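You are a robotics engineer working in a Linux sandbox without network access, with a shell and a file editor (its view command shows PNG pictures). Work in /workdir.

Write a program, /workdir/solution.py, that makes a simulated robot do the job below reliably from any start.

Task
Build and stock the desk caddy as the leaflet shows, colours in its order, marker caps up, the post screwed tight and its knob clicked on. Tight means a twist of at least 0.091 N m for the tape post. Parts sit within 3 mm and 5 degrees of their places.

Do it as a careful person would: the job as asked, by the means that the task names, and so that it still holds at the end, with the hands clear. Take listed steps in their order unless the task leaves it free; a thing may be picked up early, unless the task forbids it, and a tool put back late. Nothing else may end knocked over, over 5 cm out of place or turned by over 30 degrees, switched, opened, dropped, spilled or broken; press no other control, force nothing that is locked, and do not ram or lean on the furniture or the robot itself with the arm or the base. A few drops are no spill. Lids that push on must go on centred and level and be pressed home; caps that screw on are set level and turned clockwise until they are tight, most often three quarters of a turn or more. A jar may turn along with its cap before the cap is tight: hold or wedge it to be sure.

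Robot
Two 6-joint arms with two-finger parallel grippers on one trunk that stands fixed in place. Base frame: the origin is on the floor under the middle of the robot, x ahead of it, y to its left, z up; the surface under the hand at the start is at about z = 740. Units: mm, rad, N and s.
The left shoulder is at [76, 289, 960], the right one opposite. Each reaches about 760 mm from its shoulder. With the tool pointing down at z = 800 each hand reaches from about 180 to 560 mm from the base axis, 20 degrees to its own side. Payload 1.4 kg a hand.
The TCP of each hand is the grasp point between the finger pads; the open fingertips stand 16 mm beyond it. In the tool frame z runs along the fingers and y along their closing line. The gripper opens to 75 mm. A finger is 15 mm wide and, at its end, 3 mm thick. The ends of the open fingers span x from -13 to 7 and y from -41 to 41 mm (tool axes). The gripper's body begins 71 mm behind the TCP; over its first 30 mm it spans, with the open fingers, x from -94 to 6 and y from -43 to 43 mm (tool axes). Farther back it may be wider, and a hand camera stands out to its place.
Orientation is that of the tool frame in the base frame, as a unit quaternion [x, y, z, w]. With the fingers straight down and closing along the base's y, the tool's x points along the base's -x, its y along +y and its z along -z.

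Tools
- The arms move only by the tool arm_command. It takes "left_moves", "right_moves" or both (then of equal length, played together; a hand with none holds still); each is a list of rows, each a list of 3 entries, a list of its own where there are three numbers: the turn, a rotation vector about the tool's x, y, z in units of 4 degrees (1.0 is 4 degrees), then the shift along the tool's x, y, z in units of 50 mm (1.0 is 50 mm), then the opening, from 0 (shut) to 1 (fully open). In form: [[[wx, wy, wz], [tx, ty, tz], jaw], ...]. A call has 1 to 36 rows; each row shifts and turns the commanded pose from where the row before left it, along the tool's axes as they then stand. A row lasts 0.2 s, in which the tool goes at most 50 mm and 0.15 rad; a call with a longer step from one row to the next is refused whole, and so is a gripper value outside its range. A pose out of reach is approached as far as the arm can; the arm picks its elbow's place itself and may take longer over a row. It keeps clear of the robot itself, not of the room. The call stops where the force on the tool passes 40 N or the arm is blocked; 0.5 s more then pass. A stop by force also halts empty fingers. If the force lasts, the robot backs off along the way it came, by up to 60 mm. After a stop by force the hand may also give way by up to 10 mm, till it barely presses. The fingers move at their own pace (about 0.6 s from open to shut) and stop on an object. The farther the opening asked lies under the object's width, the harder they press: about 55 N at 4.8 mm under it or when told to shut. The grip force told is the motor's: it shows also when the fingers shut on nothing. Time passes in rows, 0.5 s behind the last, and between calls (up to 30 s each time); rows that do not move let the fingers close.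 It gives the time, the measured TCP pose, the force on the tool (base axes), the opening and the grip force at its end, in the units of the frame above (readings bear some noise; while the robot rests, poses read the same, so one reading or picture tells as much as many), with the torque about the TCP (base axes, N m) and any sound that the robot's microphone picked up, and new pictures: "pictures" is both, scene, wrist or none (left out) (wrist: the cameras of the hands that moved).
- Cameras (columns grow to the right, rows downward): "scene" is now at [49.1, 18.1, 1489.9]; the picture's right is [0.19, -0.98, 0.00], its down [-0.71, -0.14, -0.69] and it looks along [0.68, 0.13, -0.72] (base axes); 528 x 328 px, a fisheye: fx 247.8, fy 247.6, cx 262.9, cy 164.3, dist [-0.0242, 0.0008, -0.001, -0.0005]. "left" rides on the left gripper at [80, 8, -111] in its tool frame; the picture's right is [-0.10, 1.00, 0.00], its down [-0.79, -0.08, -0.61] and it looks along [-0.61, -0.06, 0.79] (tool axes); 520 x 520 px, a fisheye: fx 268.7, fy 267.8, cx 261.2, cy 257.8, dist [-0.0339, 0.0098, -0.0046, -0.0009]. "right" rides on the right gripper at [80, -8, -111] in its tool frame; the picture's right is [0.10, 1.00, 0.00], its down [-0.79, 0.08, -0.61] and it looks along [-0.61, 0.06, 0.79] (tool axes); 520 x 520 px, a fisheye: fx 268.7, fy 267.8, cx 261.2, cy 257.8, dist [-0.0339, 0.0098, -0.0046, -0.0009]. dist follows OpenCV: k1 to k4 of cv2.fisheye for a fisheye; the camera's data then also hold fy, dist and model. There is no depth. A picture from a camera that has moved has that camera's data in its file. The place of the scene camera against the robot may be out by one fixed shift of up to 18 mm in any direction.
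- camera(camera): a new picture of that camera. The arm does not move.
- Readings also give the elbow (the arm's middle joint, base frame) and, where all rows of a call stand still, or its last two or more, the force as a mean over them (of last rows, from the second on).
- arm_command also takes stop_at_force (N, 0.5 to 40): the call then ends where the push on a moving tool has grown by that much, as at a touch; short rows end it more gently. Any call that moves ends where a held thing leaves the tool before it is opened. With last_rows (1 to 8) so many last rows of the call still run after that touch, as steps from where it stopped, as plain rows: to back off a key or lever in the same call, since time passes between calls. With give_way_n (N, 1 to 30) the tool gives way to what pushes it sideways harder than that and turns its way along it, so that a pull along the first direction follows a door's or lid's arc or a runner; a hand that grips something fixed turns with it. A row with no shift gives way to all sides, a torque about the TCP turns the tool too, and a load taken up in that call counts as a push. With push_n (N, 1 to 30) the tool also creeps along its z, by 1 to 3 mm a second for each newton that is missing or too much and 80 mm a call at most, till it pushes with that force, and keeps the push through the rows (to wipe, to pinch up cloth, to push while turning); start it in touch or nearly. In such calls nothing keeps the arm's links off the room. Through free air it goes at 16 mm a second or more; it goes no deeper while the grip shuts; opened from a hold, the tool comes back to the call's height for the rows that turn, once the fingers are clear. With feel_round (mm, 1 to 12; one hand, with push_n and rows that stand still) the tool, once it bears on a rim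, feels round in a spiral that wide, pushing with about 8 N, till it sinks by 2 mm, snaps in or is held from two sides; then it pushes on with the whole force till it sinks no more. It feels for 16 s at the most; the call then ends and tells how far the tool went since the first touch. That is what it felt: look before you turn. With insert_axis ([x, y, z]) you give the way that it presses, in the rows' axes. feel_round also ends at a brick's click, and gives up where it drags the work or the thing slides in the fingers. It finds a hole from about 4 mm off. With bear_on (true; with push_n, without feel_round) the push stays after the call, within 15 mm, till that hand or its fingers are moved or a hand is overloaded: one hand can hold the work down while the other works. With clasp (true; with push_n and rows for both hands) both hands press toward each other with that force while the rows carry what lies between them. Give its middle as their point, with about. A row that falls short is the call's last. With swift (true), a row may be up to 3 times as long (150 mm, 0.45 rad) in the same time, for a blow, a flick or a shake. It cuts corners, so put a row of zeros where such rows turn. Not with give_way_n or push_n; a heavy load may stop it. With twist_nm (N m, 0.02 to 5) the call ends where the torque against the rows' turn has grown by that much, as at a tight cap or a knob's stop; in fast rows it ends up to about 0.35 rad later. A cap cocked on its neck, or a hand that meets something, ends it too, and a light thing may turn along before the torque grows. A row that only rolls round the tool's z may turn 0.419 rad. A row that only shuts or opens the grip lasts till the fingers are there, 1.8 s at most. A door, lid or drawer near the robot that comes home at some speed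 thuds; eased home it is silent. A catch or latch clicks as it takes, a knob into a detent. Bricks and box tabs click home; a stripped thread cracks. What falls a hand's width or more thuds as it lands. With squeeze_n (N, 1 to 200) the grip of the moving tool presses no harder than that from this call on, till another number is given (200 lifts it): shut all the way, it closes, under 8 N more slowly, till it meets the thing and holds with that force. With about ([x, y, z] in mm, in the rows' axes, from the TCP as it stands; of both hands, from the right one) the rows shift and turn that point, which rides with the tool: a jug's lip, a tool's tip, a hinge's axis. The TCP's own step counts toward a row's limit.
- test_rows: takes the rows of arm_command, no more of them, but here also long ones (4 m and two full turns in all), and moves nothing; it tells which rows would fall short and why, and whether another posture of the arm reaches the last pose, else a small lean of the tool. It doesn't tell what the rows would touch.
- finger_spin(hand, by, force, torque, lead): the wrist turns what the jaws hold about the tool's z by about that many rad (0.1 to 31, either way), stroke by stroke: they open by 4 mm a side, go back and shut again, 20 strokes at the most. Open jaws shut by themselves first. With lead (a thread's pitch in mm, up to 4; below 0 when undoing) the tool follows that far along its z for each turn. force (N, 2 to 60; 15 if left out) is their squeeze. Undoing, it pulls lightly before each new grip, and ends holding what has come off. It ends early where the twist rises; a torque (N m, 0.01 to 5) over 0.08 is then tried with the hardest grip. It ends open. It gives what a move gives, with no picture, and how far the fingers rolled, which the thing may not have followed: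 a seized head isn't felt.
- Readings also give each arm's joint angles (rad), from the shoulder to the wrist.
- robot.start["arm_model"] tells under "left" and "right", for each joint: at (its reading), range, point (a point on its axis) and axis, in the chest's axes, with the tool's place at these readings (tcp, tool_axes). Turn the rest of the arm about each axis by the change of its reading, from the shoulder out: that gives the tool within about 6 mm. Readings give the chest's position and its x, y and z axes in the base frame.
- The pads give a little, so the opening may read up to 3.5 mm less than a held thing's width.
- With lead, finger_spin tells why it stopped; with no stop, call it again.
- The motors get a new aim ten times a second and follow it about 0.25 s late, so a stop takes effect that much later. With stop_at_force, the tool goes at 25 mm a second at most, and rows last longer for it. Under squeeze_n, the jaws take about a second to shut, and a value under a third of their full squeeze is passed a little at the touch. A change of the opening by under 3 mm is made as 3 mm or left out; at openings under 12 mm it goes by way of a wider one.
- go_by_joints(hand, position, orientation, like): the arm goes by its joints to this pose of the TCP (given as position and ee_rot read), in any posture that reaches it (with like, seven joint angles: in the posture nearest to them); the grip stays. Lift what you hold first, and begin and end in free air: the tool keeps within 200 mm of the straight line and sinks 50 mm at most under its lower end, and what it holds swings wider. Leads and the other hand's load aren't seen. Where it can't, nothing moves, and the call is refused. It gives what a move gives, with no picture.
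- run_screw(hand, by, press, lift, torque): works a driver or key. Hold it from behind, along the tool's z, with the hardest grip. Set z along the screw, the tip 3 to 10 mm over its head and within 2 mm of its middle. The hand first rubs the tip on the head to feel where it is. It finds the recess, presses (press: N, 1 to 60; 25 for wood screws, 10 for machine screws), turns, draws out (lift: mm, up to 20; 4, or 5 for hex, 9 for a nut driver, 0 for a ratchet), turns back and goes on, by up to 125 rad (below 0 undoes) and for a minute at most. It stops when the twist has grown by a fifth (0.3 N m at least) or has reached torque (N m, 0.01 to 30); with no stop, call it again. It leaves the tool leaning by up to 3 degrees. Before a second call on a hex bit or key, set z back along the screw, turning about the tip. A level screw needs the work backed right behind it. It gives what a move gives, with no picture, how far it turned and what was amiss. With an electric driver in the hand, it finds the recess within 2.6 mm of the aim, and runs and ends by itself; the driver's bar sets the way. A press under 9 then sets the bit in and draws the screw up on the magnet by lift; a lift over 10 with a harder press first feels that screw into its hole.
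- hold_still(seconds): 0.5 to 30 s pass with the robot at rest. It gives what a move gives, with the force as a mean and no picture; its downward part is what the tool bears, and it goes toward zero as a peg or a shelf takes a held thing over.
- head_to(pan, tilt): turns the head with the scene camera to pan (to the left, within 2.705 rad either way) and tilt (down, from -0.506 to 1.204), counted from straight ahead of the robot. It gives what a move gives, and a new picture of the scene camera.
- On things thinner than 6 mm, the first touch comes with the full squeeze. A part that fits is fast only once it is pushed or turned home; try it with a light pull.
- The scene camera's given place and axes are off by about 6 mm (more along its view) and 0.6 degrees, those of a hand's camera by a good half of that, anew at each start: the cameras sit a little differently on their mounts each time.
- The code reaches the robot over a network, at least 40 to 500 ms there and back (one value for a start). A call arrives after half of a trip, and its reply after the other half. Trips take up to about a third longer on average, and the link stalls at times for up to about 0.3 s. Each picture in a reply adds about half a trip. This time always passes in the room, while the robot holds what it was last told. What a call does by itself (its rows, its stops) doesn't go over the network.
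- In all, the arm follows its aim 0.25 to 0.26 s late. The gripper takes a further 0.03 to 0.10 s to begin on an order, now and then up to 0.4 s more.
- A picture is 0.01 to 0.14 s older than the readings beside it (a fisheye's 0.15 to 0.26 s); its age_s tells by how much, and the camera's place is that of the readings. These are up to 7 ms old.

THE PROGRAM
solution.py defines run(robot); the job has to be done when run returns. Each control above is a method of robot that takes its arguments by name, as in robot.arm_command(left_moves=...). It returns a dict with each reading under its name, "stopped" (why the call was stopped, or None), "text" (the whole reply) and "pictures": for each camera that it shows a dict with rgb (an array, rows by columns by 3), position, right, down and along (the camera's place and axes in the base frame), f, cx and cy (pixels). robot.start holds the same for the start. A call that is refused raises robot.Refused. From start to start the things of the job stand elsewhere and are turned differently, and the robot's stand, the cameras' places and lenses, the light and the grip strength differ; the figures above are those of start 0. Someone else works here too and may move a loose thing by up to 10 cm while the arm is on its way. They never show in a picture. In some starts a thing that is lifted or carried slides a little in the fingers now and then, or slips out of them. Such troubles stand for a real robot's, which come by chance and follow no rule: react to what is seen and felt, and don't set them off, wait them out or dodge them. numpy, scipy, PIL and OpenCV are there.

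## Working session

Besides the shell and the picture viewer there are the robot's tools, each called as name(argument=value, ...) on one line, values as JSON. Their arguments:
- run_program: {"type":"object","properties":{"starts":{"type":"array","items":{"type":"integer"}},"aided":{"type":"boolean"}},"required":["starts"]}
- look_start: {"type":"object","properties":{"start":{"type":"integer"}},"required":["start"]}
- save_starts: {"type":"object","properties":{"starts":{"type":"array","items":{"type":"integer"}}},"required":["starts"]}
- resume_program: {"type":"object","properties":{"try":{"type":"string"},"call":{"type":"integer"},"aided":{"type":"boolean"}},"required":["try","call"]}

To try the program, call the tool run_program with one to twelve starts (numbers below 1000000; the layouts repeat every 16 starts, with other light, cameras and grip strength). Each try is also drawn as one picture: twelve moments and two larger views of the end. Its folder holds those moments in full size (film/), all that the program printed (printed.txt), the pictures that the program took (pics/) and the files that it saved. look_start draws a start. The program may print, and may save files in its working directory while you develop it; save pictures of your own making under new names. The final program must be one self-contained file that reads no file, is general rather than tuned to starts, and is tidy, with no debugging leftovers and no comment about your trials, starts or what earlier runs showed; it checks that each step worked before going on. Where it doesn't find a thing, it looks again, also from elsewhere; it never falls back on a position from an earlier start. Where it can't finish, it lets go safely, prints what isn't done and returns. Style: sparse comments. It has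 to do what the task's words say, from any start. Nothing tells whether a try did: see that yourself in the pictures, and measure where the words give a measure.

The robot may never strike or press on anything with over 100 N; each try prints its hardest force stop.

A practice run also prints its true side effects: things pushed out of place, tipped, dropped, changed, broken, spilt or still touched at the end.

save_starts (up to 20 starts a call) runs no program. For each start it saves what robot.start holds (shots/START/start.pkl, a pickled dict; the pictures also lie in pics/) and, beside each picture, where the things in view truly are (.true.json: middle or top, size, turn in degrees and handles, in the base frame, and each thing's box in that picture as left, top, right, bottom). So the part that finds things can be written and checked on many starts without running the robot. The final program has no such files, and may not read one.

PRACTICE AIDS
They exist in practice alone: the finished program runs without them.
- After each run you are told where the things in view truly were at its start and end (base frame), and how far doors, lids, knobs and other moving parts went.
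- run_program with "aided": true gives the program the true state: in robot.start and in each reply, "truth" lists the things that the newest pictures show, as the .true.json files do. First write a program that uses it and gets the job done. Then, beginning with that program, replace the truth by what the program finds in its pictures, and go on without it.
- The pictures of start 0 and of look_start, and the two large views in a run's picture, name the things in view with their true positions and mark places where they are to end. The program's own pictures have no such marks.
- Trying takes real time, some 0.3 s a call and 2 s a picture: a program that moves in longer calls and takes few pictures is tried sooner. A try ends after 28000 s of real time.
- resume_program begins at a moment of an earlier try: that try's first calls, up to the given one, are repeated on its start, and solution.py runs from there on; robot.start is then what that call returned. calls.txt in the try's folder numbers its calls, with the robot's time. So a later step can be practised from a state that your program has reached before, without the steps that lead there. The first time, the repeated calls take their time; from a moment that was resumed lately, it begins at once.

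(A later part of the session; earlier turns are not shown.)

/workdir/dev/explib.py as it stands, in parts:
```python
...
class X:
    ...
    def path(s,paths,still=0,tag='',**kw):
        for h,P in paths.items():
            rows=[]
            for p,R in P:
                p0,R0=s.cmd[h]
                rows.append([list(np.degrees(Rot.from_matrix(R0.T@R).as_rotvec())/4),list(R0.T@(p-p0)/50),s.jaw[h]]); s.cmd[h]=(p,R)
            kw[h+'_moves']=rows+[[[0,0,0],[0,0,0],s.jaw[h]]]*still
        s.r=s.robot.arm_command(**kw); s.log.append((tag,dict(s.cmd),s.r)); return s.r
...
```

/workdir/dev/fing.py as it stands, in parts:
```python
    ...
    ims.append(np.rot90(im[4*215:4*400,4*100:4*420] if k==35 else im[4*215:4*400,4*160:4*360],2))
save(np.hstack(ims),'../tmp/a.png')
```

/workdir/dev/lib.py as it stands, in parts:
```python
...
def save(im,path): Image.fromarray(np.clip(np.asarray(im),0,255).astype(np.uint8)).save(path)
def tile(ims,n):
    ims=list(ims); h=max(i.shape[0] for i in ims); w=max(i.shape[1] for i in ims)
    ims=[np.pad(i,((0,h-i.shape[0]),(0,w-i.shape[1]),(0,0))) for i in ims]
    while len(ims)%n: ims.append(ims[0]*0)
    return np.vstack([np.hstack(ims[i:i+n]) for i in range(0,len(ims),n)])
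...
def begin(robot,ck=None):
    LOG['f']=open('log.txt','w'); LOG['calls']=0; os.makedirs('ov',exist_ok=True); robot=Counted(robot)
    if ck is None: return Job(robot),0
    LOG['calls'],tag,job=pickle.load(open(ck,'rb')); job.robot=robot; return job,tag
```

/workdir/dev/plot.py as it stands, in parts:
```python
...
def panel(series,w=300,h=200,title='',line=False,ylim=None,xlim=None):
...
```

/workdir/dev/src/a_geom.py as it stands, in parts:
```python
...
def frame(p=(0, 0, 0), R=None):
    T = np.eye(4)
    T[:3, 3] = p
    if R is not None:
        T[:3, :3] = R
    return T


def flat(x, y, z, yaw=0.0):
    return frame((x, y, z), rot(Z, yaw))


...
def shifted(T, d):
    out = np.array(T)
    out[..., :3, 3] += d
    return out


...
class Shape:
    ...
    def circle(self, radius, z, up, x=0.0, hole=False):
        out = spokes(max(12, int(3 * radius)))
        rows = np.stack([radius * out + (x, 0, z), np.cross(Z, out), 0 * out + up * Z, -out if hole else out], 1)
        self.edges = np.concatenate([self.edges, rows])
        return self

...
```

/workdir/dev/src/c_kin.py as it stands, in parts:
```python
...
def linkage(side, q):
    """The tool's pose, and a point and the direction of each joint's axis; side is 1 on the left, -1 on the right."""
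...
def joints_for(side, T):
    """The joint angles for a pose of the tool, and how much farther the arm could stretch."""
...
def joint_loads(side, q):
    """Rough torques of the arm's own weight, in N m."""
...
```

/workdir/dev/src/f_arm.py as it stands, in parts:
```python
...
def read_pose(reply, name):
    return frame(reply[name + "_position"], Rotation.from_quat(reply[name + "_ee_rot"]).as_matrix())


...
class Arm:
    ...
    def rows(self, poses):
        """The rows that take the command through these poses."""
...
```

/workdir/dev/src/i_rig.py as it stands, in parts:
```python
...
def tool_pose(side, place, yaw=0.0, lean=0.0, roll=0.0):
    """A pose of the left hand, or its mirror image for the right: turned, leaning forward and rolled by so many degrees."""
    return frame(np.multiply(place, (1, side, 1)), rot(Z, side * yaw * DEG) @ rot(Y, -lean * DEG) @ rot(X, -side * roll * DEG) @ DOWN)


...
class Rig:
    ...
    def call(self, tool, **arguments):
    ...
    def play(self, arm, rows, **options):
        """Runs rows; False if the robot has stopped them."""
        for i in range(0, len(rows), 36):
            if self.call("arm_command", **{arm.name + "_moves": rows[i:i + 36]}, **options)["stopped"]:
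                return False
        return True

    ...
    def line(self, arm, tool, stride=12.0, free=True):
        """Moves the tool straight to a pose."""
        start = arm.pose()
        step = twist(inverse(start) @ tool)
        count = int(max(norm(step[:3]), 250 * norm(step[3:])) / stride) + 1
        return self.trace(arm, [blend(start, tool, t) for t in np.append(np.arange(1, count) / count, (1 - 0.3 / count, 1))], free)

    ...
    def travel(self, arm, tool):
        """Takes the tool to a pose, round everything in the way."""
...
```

View /workdir/tmp/a.png

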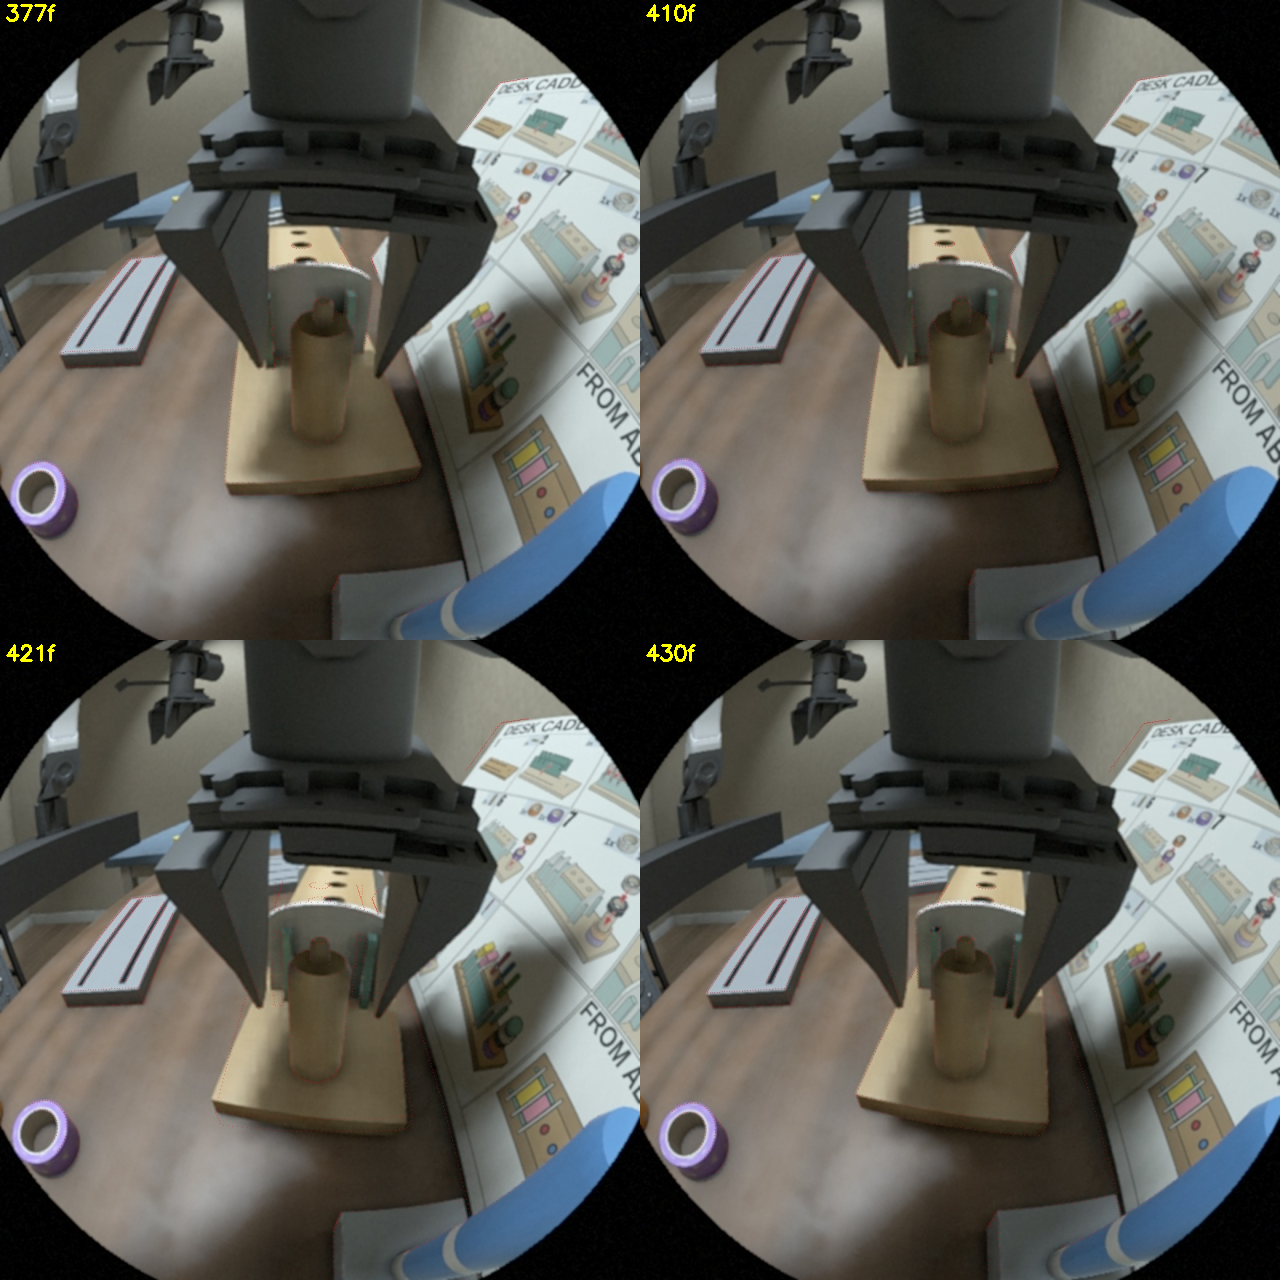

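```bash
cd /workdir/dev; cat > st2.py <<'EOF'
from lib import *
def load(run,start):
    out=[]
    f=open(f'../runs/{run:03d}_start{start}/stiff.pkl','rb')
    while True:
        try: out.append(pickle.load(f))
        except EOFError: break
    return out
if __name__=='__main__':
    D=load(int(sys.argv[1]),sys.argv[2]); side=int(sys.argv[3]); last=None; R=[tuple(map(int,a.split('-'))) for a in sys.argv[4:]]
    for n,tool,s,qc,q,F,M,mf,st in D:
        if s!=side: continue
        if any(a<=n<=b for a,b in R): print(n,tool[:5],'dq',((qc-q)*1e3).round(0),'moved',((q-last)*1e3).round(0),'p',linkage(s,q)[0][:3,3].round(1),'F',F)
        last=q
EOF
python st2.py 29 14 1 124-128 333-337; python st2.py 29 6 -1 254-258 273-277 376-380
```

```text
124 arm_c dq [ -4.  19.   5.  -9. -11.  -5.] moved [ -1.  32.  40. -71.  -0.  -3.] p [517.3 416.4 820.6] F [0.4, -0.5, 2.4]
125 arm_c dq [ -4.  19.   4.  -9. -11.  -5.] moved [-0. -0.  1. -1. -0. -0.] p [517.2 416.4 820.5] F [0.3, -0.4, 2.1]
126 arm_c dq [ -5.  21. -18.   9. -14.  -7.] moved [ -1.  13.  42. -55.  -0.   1.] p [515.2 416.5 804.7] F [0.1, -0.4, 0.8]
127 arm_c dq [ -5.  23. -36.  21. -14.  -6.] moved [ 1. -1.  0.  3. -1. -4.] p [514.6 416.  805. ] F [-6.6, -2.1, -0.7]
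128 arm_c dq [ -5.  22. -33.  20. -15.   3.] moved [-0.  1. -4.  3.  0.  2.] p [514.9 416.1 805.4] F [-4.6, -1.7, -0.7]
333 arm_c dq [ -9.   3. -23.  20.  -0.   1.] moved [ -40.    9.  -15.  -38.  279. 1779.] p [437.6 -18.6 814.7] F [-3.4, 1.2, -0.3]
334 arm_c dq [ -9.   3. -23.  20.  -0.   1.] moved [0. 0. 0. 0. 0. 0.] p [437.6 -18.6 814.7] F [-2.7, 2.1, 0.1]
335 arm_c dq [-10.   4. -28.  16. -14.  -8.] moved [ -3.  -1.  -2. -13.  -7. -10.] p [440.9 -20.2 816. ] F [-4.6, 2.9, -2.2]
336 arm_c dq [ -9.   2. -20.  25. -13.  -5.] moved [-1.  2. -4.  6. -1. -1.] p [440.6 -19.5 816. ] F [1.8, -2.3, 0.6]
337 arm_c dq [ -7.  -5. -30.  23. -12.  -4.] moved [ 1. -3. 24.  3. -1.  2.] p [434.7 -15.3 811.4] F [5.1, -4.0, -0.9]
254 arm_c dq [ -3.  14. -10.   7.  -5.  -9.] moved [  -56.     4.    -9.    17.  -505. -1553.] p [497.3  -9.1 815.7] F [-2.6, -0.4, 1.1]
255 arm_c dq [-3. 12. -6.  4. -7. -9.] moved [ 1.  2. -3.  3.  2. -0.] p [497.3  -9.2 815.5] F [-4.1, -2.1, 0.0]
256 arm_c dq [ -2.  15. -13.   5.  -2.  -3.] moved [ 0.  2. -3.  6. -0. -4.] p [496.8  -9.6 815.3] F [-7.3, -3.7, 0.2]
257 arm_c dq [-1.  8. -7.  1. -1.  1.] moved [  0.   1.  -7. -14.   0.   5.] p [500.9  -6.8 817.2] F [-1.4, -0.5, 0.6]
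258 arm_c dq [-1.  1.  2.  4.  0. -2.] moved [  0.   2.   9.  13.  -0. -10.] p [496.  -10.  813.2] F [2.7, 1.9, 0.7]
273 arm_c dq [ -2.  15. -15.  11.  -5.  -5.] moved [  -63.    -3.     8.    -9.  -572. -1823.] p [498.4  -9.6 815. ] F [-13.7, -7.6, -0.9]
274 arm_c dq [ -2.  15. -13.   9.  -5.  -5.] moved [-0.  0. -2.  2. -0. -0.] p [498.6  -9.7 815.4] F [-7.8, -3.7, -0.3]
275 arm_c dq [  2.  19. -20.  16.   3.   2.] moved [ 3. -0.  2. -3.  3.  5.] p [497.9  -8.5 815. ] F [-2.4, -1.2, 1.2]
276 arm_c dq [ 3.  5.  3. -3. -5. -3.] moved [  2.  14. -24.  20.  -0.  -2.] p [497.2  -7.4 813.8] F [-12.6, -6.5, -0.3]
277 arm_c dq [  4. -25.   8.  -6.  -1.   0.] moved [  1.  -2.  14. -16.  -1.  -1.] p [497.   -6.8 811.4] F [5.5, 3.2, -1.3]
376 arm_c dq [ -3.  24. -29.  13.  -8. -10.] moved [  -61.   -11.    19.   -11.  -570. -1822.] p [497.  -11.7 813.1] F [-14.3, -7.5, -0.1]
377 arm_c dq [ -2.  22. -25.   9.  -5.  -8.] moved [-2.  2. -5.  4. -3. -3.] p [497.5 -11.9 813.4] F [-7.6, -4.5, 1.0]
378 arm_c dq [  1.  16. -12.  -0.  -2.  -4.] moved [  5.   6. -10.  10.   8.   1.] p [496.4 -11.3 812.8] F [-1.6, -1.9, 1.0]
379 arm_c dq [ 4.  5.  1. -9. -7. -3.] moved [ 1.  1. -7. -7. -7. -3.] p [498.7  -8.1 814.8] F [8.5, 3.3, 0.8]
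380 arm_c dq [ 4.  2. -9.  3. -3.  4.] moved [  1.  -1.  24. -13.   0.   2.] p [495.2  -9.6 808.8] F [0.2, 0.5, -0.4]
```

```bash
cd /workdir/dev; cat > st3.py <<'EOF'
from st2 import *
from plot import *
EOF
cat plot.py | head -30; cat > st3.py <<'EOF'
from st2 import *
ims=[]
for run,start,side in ((29,14,1),(29,6,1),(29,6,-1),(28,14,-1)):
    D=[d for d in load(run,start) if d[2]==side]
    qc=np.array([d[3] for d in D]); q=np.array([d[4] for d in D]); L=joint_loads(side,q); mv=np.diff(q,axis=0,prepend=q[:1]); dq=(qc-q)*1e3
    for j in (1,2,3):
        im=np.full((300,420,3),255,np.uint8); lo,hi=L[:,j].min(),L[:,j].max()
        for y in range(-40,41,10): cv2.line(im,(0,150-int(y*3.5)),(420,150-int(y*3.5)),(120,120,120) if y==0 else (225,225,225),1)
        for i in np.flatnonzero(np.abs(mv[:,j])>0.012):
            cv2.circle(im,(int(10+400*(L[i,j]-lo)/(hi-lo)),150-int(np.clip(dq[i,j],-42,42)*3.5)),2,(220,0,0) if mv[i,j]>0 else (0,0,220),-1)
        cv2.putText(im,'%d/%d/%d j%d load %.1f..%.1f'%(run,start,side,j+1,lo,hi),(5,15),0,0.5,(0,0,0),1); ims.append(im)
save(tile(ims,3),'../tmp/a.png')
EOF
python st3.py
```

```text
import numpy as np, cv2
from PIL import Image
COL=[(200,0,0),(0,120,0),(0,0,220),(200,120,0),(150,0,150),(0,150,150),(0,0,0)]
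def panel(series,w=300,h=200,title='',line=False,ylim=None,xlim=None):
    im=np.full((h,w,3),255,np.uint8)
    xs=np.concatenate([np.ravel(s[0]) for s in series]); ys=np.concatenate([np.ravel(s[1]) for s in series])
    x0,x1=xlim or (np.nanmin(xs),np.nanmax(xs)); y0,y1=ylim or (np.nanmin(ys),np.nanmax(ys))
    x1+=1e-9;y1+=1e-9
    f=lambda x,y:(int(5+(x-x0)/(x1-x0)*(w-10)),int(h-5-(y-y0)/(y1-y0)*(h-25)))
    cv2.line(im,f(x0,0),f(x1,0),(200,200,200)); cv2.line(im,f(0,y0),f(0,y1),(200,200,200))
    for k,(X,Y) in enumerate(series):
        pts=[f(x,y) for x,y in zip(X,Y) if np.isfinite(x+y)]
        if line: cv2.polylines(im,[np.array(pts)],False,COL[k%7])
        else:
            for p in pts: cv2.circle(im,p,2,COL[k%7],-1)
    cv2.putText(im,f'{title} x{x0:.3g}..{x1:.3g} y{y0:.3g}..{y1:.3g}',(3,12),0,0.38,(0,0,0))
    cv2.rectangle(im,(0,0),(w-1,h-1),(0,0,0))
    return im
def grid(ps,n,path):
    ps=list(ps)
    while len(ps)%n: ps.append(ps[0]*0)
    Image.fromarray(np.vstack([np.hstack(ps[i:i+n]) for i in range(0,len(ps),n)]).astype(np.uint8)).save(path)
```

View /workdir/tmp/a.png

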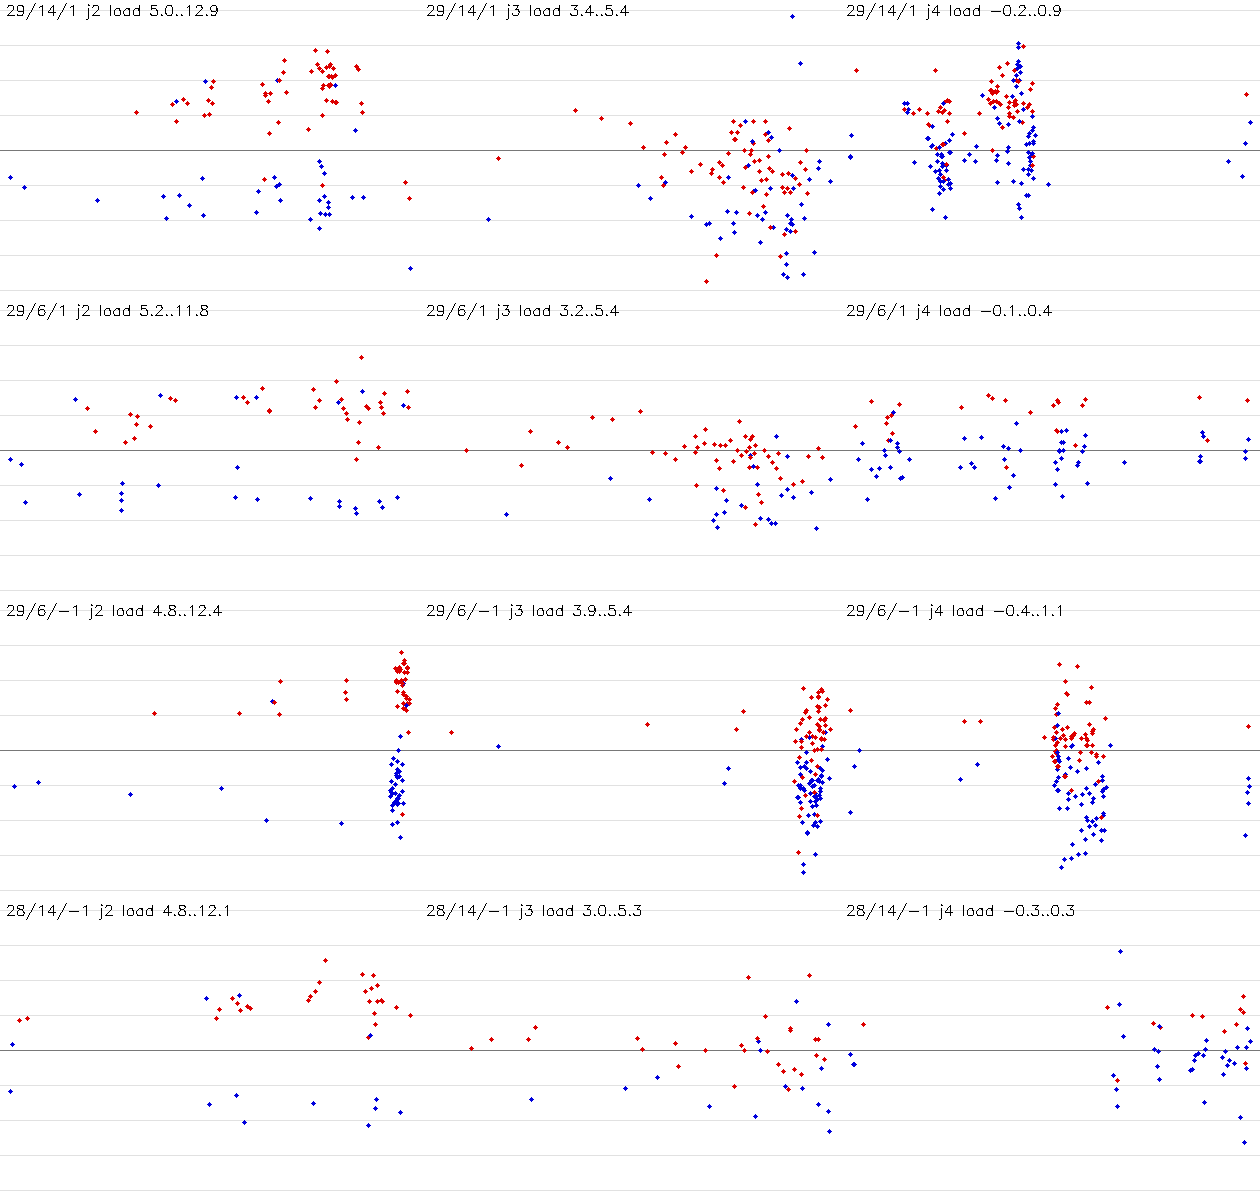

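```bash
cd /workdir/dev; cat > st3.py <<'EOF'
from st2 import *
from plot import panel
ims=[]
for run,start,side in ((29,14,1),(29,6,1),(29,6,-1)):
    D=[d for d in load(run,start) if d[2]==side]
    qc=np.array([d[3] for d in D]); q=np.array([d[4] for d in D]); mv=np.diff(q,axis=0,prepend=q[:1]); dq=(qc-q)*1e3
    sp=joints_for(side,linkage(side,q)[0])[1]; spc=joints_for(side,linkage(side,qc)[0])[1]; n=np.array([d[0] for d in D])
    ok=(np.abs(mv).max(1)>0.012)
    up=ok&(mv[:,2]>0.012); dn=ok&(mv[:,2]<-0.012)
    ims.append(panel([(sp[up],dq[up,2]),(sp[:0],sp[:0]),(sp[dn],dq[dn,2])],420,300,'dq3 v spare',xlim=(0,160),ylim=(-45,45)))
    ims.append(panel([(n[up],(spc-sp)[up]),(sp[:0],sp[:0]),(n[dn],(spc-sp)[dn])],420,300,'dspare v call',ylim=(-5,5)))
    ims.append(panel([(dq[up,2],dq[up,3]),(sp[:0],sp[:0]),(dq[dn,2],dq[dn,3])],420,300,'dq4 v dq3',xlim=(-45,45),ylim=(-45,45)))
    if start==14: print([(a,round(b,1)) for a,b in zip(n,sp) if a in(124,126,127,333,337)])
save(tile(ims,3),'../tmp/a.png')
EOF
python st3.py
```

```text
[(np.int64(124), np.float64(61.2)), (np.int64(126), np.float64(66.6)), (np.int64(127), np.float64(66.7)), (np.int64(333), np.float64(45.3)), (np.int64(337), np.float64(47.3))]
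```

View /workdir/tmp/a.png

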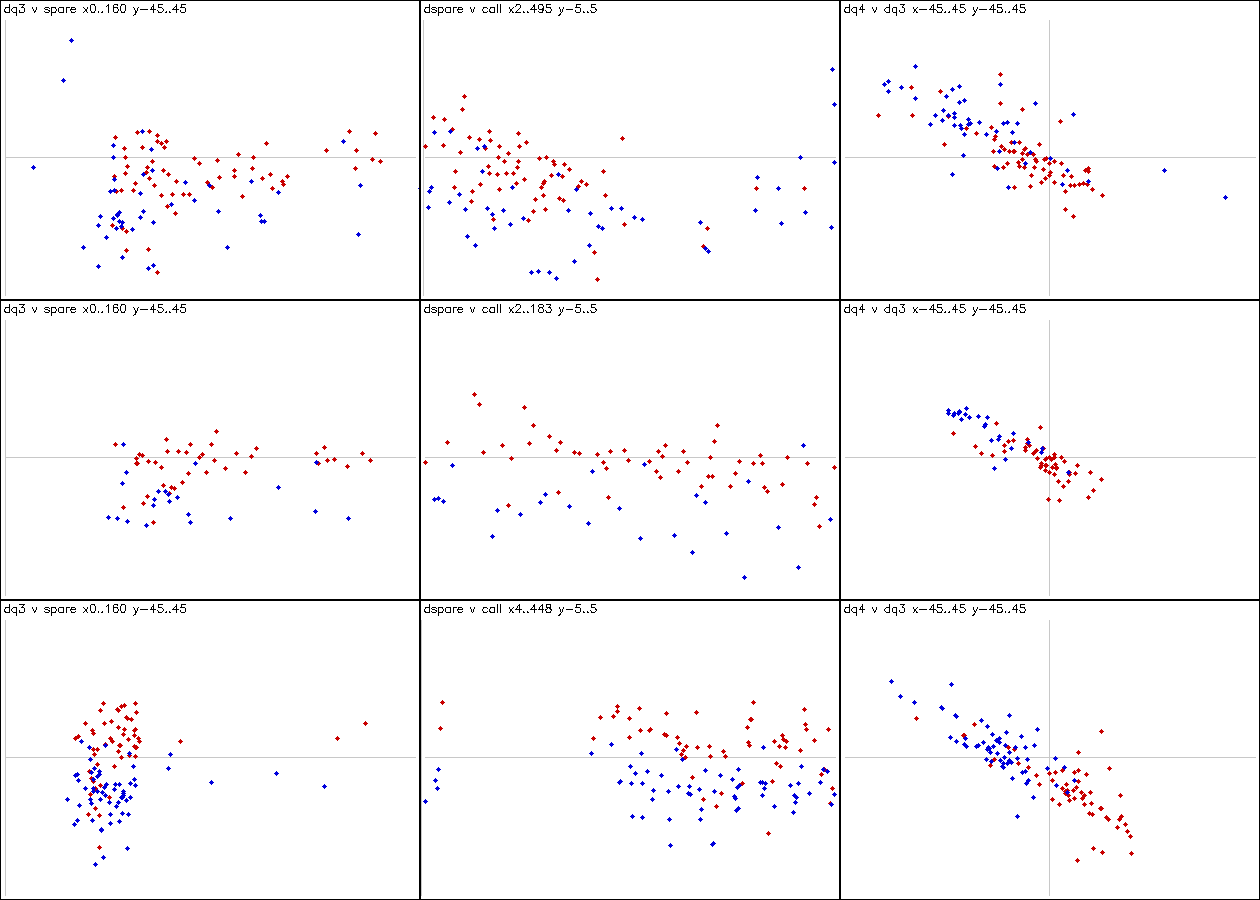

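```bash
cd /workdir; cp solution.py dev/full.py; cat > solution.py <<'EOF'
import sys; sys.path.insert(0,'/workdir/dev')
from lib import *
def run(robot):
    job,first=begin(robot); arm=job.arms[0]
    T=tool_pose(1,(500,400,900),0,10,0)
    job.travel(arm,T); T=arm.command.copy(); out=[]
    def go(tag,poses):
        job.play(arm,arm.rows(poses)+arm.rows([arm.command]))
        r=job.robot.last; out.append((tag,arm.command.copy(),read_pose(r,'left'),r['left_joint angles']))
    for rep in range(2):
        for z in list(np.arange(0,-31,-2))+list(np.arange(-30,1,2)): go('small',[shifted(T,z*Z)])
    for rep in range(3):
        for z in (-12,-24,-36,-48,-36,-24,-12,0): go('big',[shifted(T,z*Z)])
    for rep in range(12):
        go('away',[T@flat(-40,30,-40,0.9)@frame(R=rot(X,0.3))]); go('back',[shifted(T,20*Z),shifted(T,10*Z),T])
    arm.command=T; job.call('go_by_joints',hand='left',position=T[:3,3].tolist(),orientation=Rotation.from_matrix(T[:3,:3]).as_quat().tolist())
    for rep in range(4):
        go('away',[T@flat(-40,30,-40,0.9)@frame(R=rot(X,0.3))]); go('back',[shifted(T,20*Z),shifted(T,10*Z),T])
    pickle.dump(out,open('exp.pkl','wb'))
EOF
```

```text
(no output)
```

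run_program(starts=[14])

```text
start 14: the program ran to its end; ended at 176 s after 123 calls; force stops 0; side effects: none; picture: runs/030_start14/film.png
truly, at the start (base frame, mm): caddy base middle [464.0, 97.0, 753.0], turned -101.0 degrees; long caddy wall middle [298.0, 74.0, 772.0], turned -85.0 degrees; long caddy wall middle [340.0, 77.0, 772.0], turned -85.0 degrees; caddy cross wall middle [519.0, 412.0, 777.0], turned -38.0 degrees; caddy cross wall middle [496.0, 382.0, 777.0], turned -38.0 degrees; caddy cross wall middle [473.0, 353.0, 777.0], turned -38.0 degrees; caddy cross wall middle [449.0, 323.0, 777.0], turned -38.0 degrees; marker plate middle [329.0, 405.0, 748.0], turned -171.0 degrees; red felt marker middle [496.0, -200.0, 805.0], turned -101.0 degrees; blue felt marker middle [513.0, -110.0, 805.0], turned -101.0 degrees; green felt marker middle [504.0, -155.0, 805.0], turned -101.0 degrees; yellow memo block middle [339.0, 230.0, 779.0], turned 161.0 degrees; pink memo block middle [255.0, 282.0, 779.0], turned 170.0 degrees; purple tape roll middle [345.0, -190.0, 747.0], turned 10.0 degrees; orange tape roll middle [413.0, -197.0, 747.0], turned -175.0 degrees; black tape roll middle [397.0, -118.0, 747.0], turned 152.0 degrees
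truly, at the end (base frame, mm): caddy base middle [464.0, 97.0, 753.0], turned -101.0 degrees; long caddy wall middle [298.0, 74.0, 772.0], turned -85.0 degrees; long caddy wall middle [340.0, 77.0, 772.0], turned -85.0 degrees; caddy cross wall middle [519.0, 412.0, 777.0], turned -38.0 degrees; caddy cross wall middle [496.0, 382.0, 777.0], turned -38.0 degrees; caddy cross wall middle [473.0, 353.0, 777.0], turned -38.0 degrees; caddy cross wall middle [449.0, 323.0, 777.0], turned -38.0 degrees; marker plate middle [329.0, 405.0, 748.0], turned -171.0 degrees; red felt marker middle [496.0, -200.0, 805.0], turned -101.0 degrees; blue felt marker middle [513.0, -110.0, 805.0], turned -101.0 degrees; green felt marker middle [504.0, -155.0, 805.0], turned -101.0 degrees; yellow memo block middle [339.0, 230.0, 779.0], turned 161.0 degrees; pink memo block middle [255.0, 282.0, 779.0], turned 170.0 degrees; purple tape roll middle [345.0, -190.0, 747.0], turned 10.0 degrees; orange tape roll middle [413.0, -197.0, 747.0], turned -175.0 degrees; black tape roll middle [397.0, -118.0, 747.0], turned 152.0 degrees
```

```bash
cd /workdir/dev; cat > st4.py <<'EOF'
from lib import *
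from plot import panel
D=pickle.load(open(glob.glob('../runs/030_*/exp.pkl')[0],'rb'))
qc=np.array([joints_for(1,d[1])[0] for d in D]); q=np.array([joints_for(1,d[2])[0] for d in D]); J=np.array([d[3] for d in D]); n=np.arange(len(D))
print(J[:3],q[:3].round(3), D[0][2][:3,3])
ims=[]
for j,k in ((1,1),(2,3),(3,4)):
    ims.append(panel([(n,(qc-q)[:,j]*1e3),(n,((J[:,k]-J[0,k])*np.sign(np.corrcoef(J[:,k],q[:,j])[0,1])-(q[:,j]-q[0,j]))*1e3)],1200,250,'dq%d'%(j+1),line=True,ylim=(-30,30)))
e=np.array([d[2][:3,3]-d[1][:3,3] for d in D]); ims.append(panel([(n,e[:,i]) for i in range(3)],1200,250,'err',line=True))
save(tile(ims,1),'../tmp/a.png')
EOF
python st4.py
```

```text
[[-0.22  0.75  0.    1.08  1.13  1.53 -0.21]
 [-0.22  0.75  0.    1.08  1.11  1.53 -0.21]
 [-0.22  0.75  0.    1.09  1.11  1.53 -0.21]] [[-0.22  0.75  1.08  1.13  1.53 -0.21]
 [-0.22  0.75  1.08  1.11  1.53 -0.21]
 [-0.22  0.76  1.08  1.11  1.53 -0.21]] [500.3 401.4 903.7]
```

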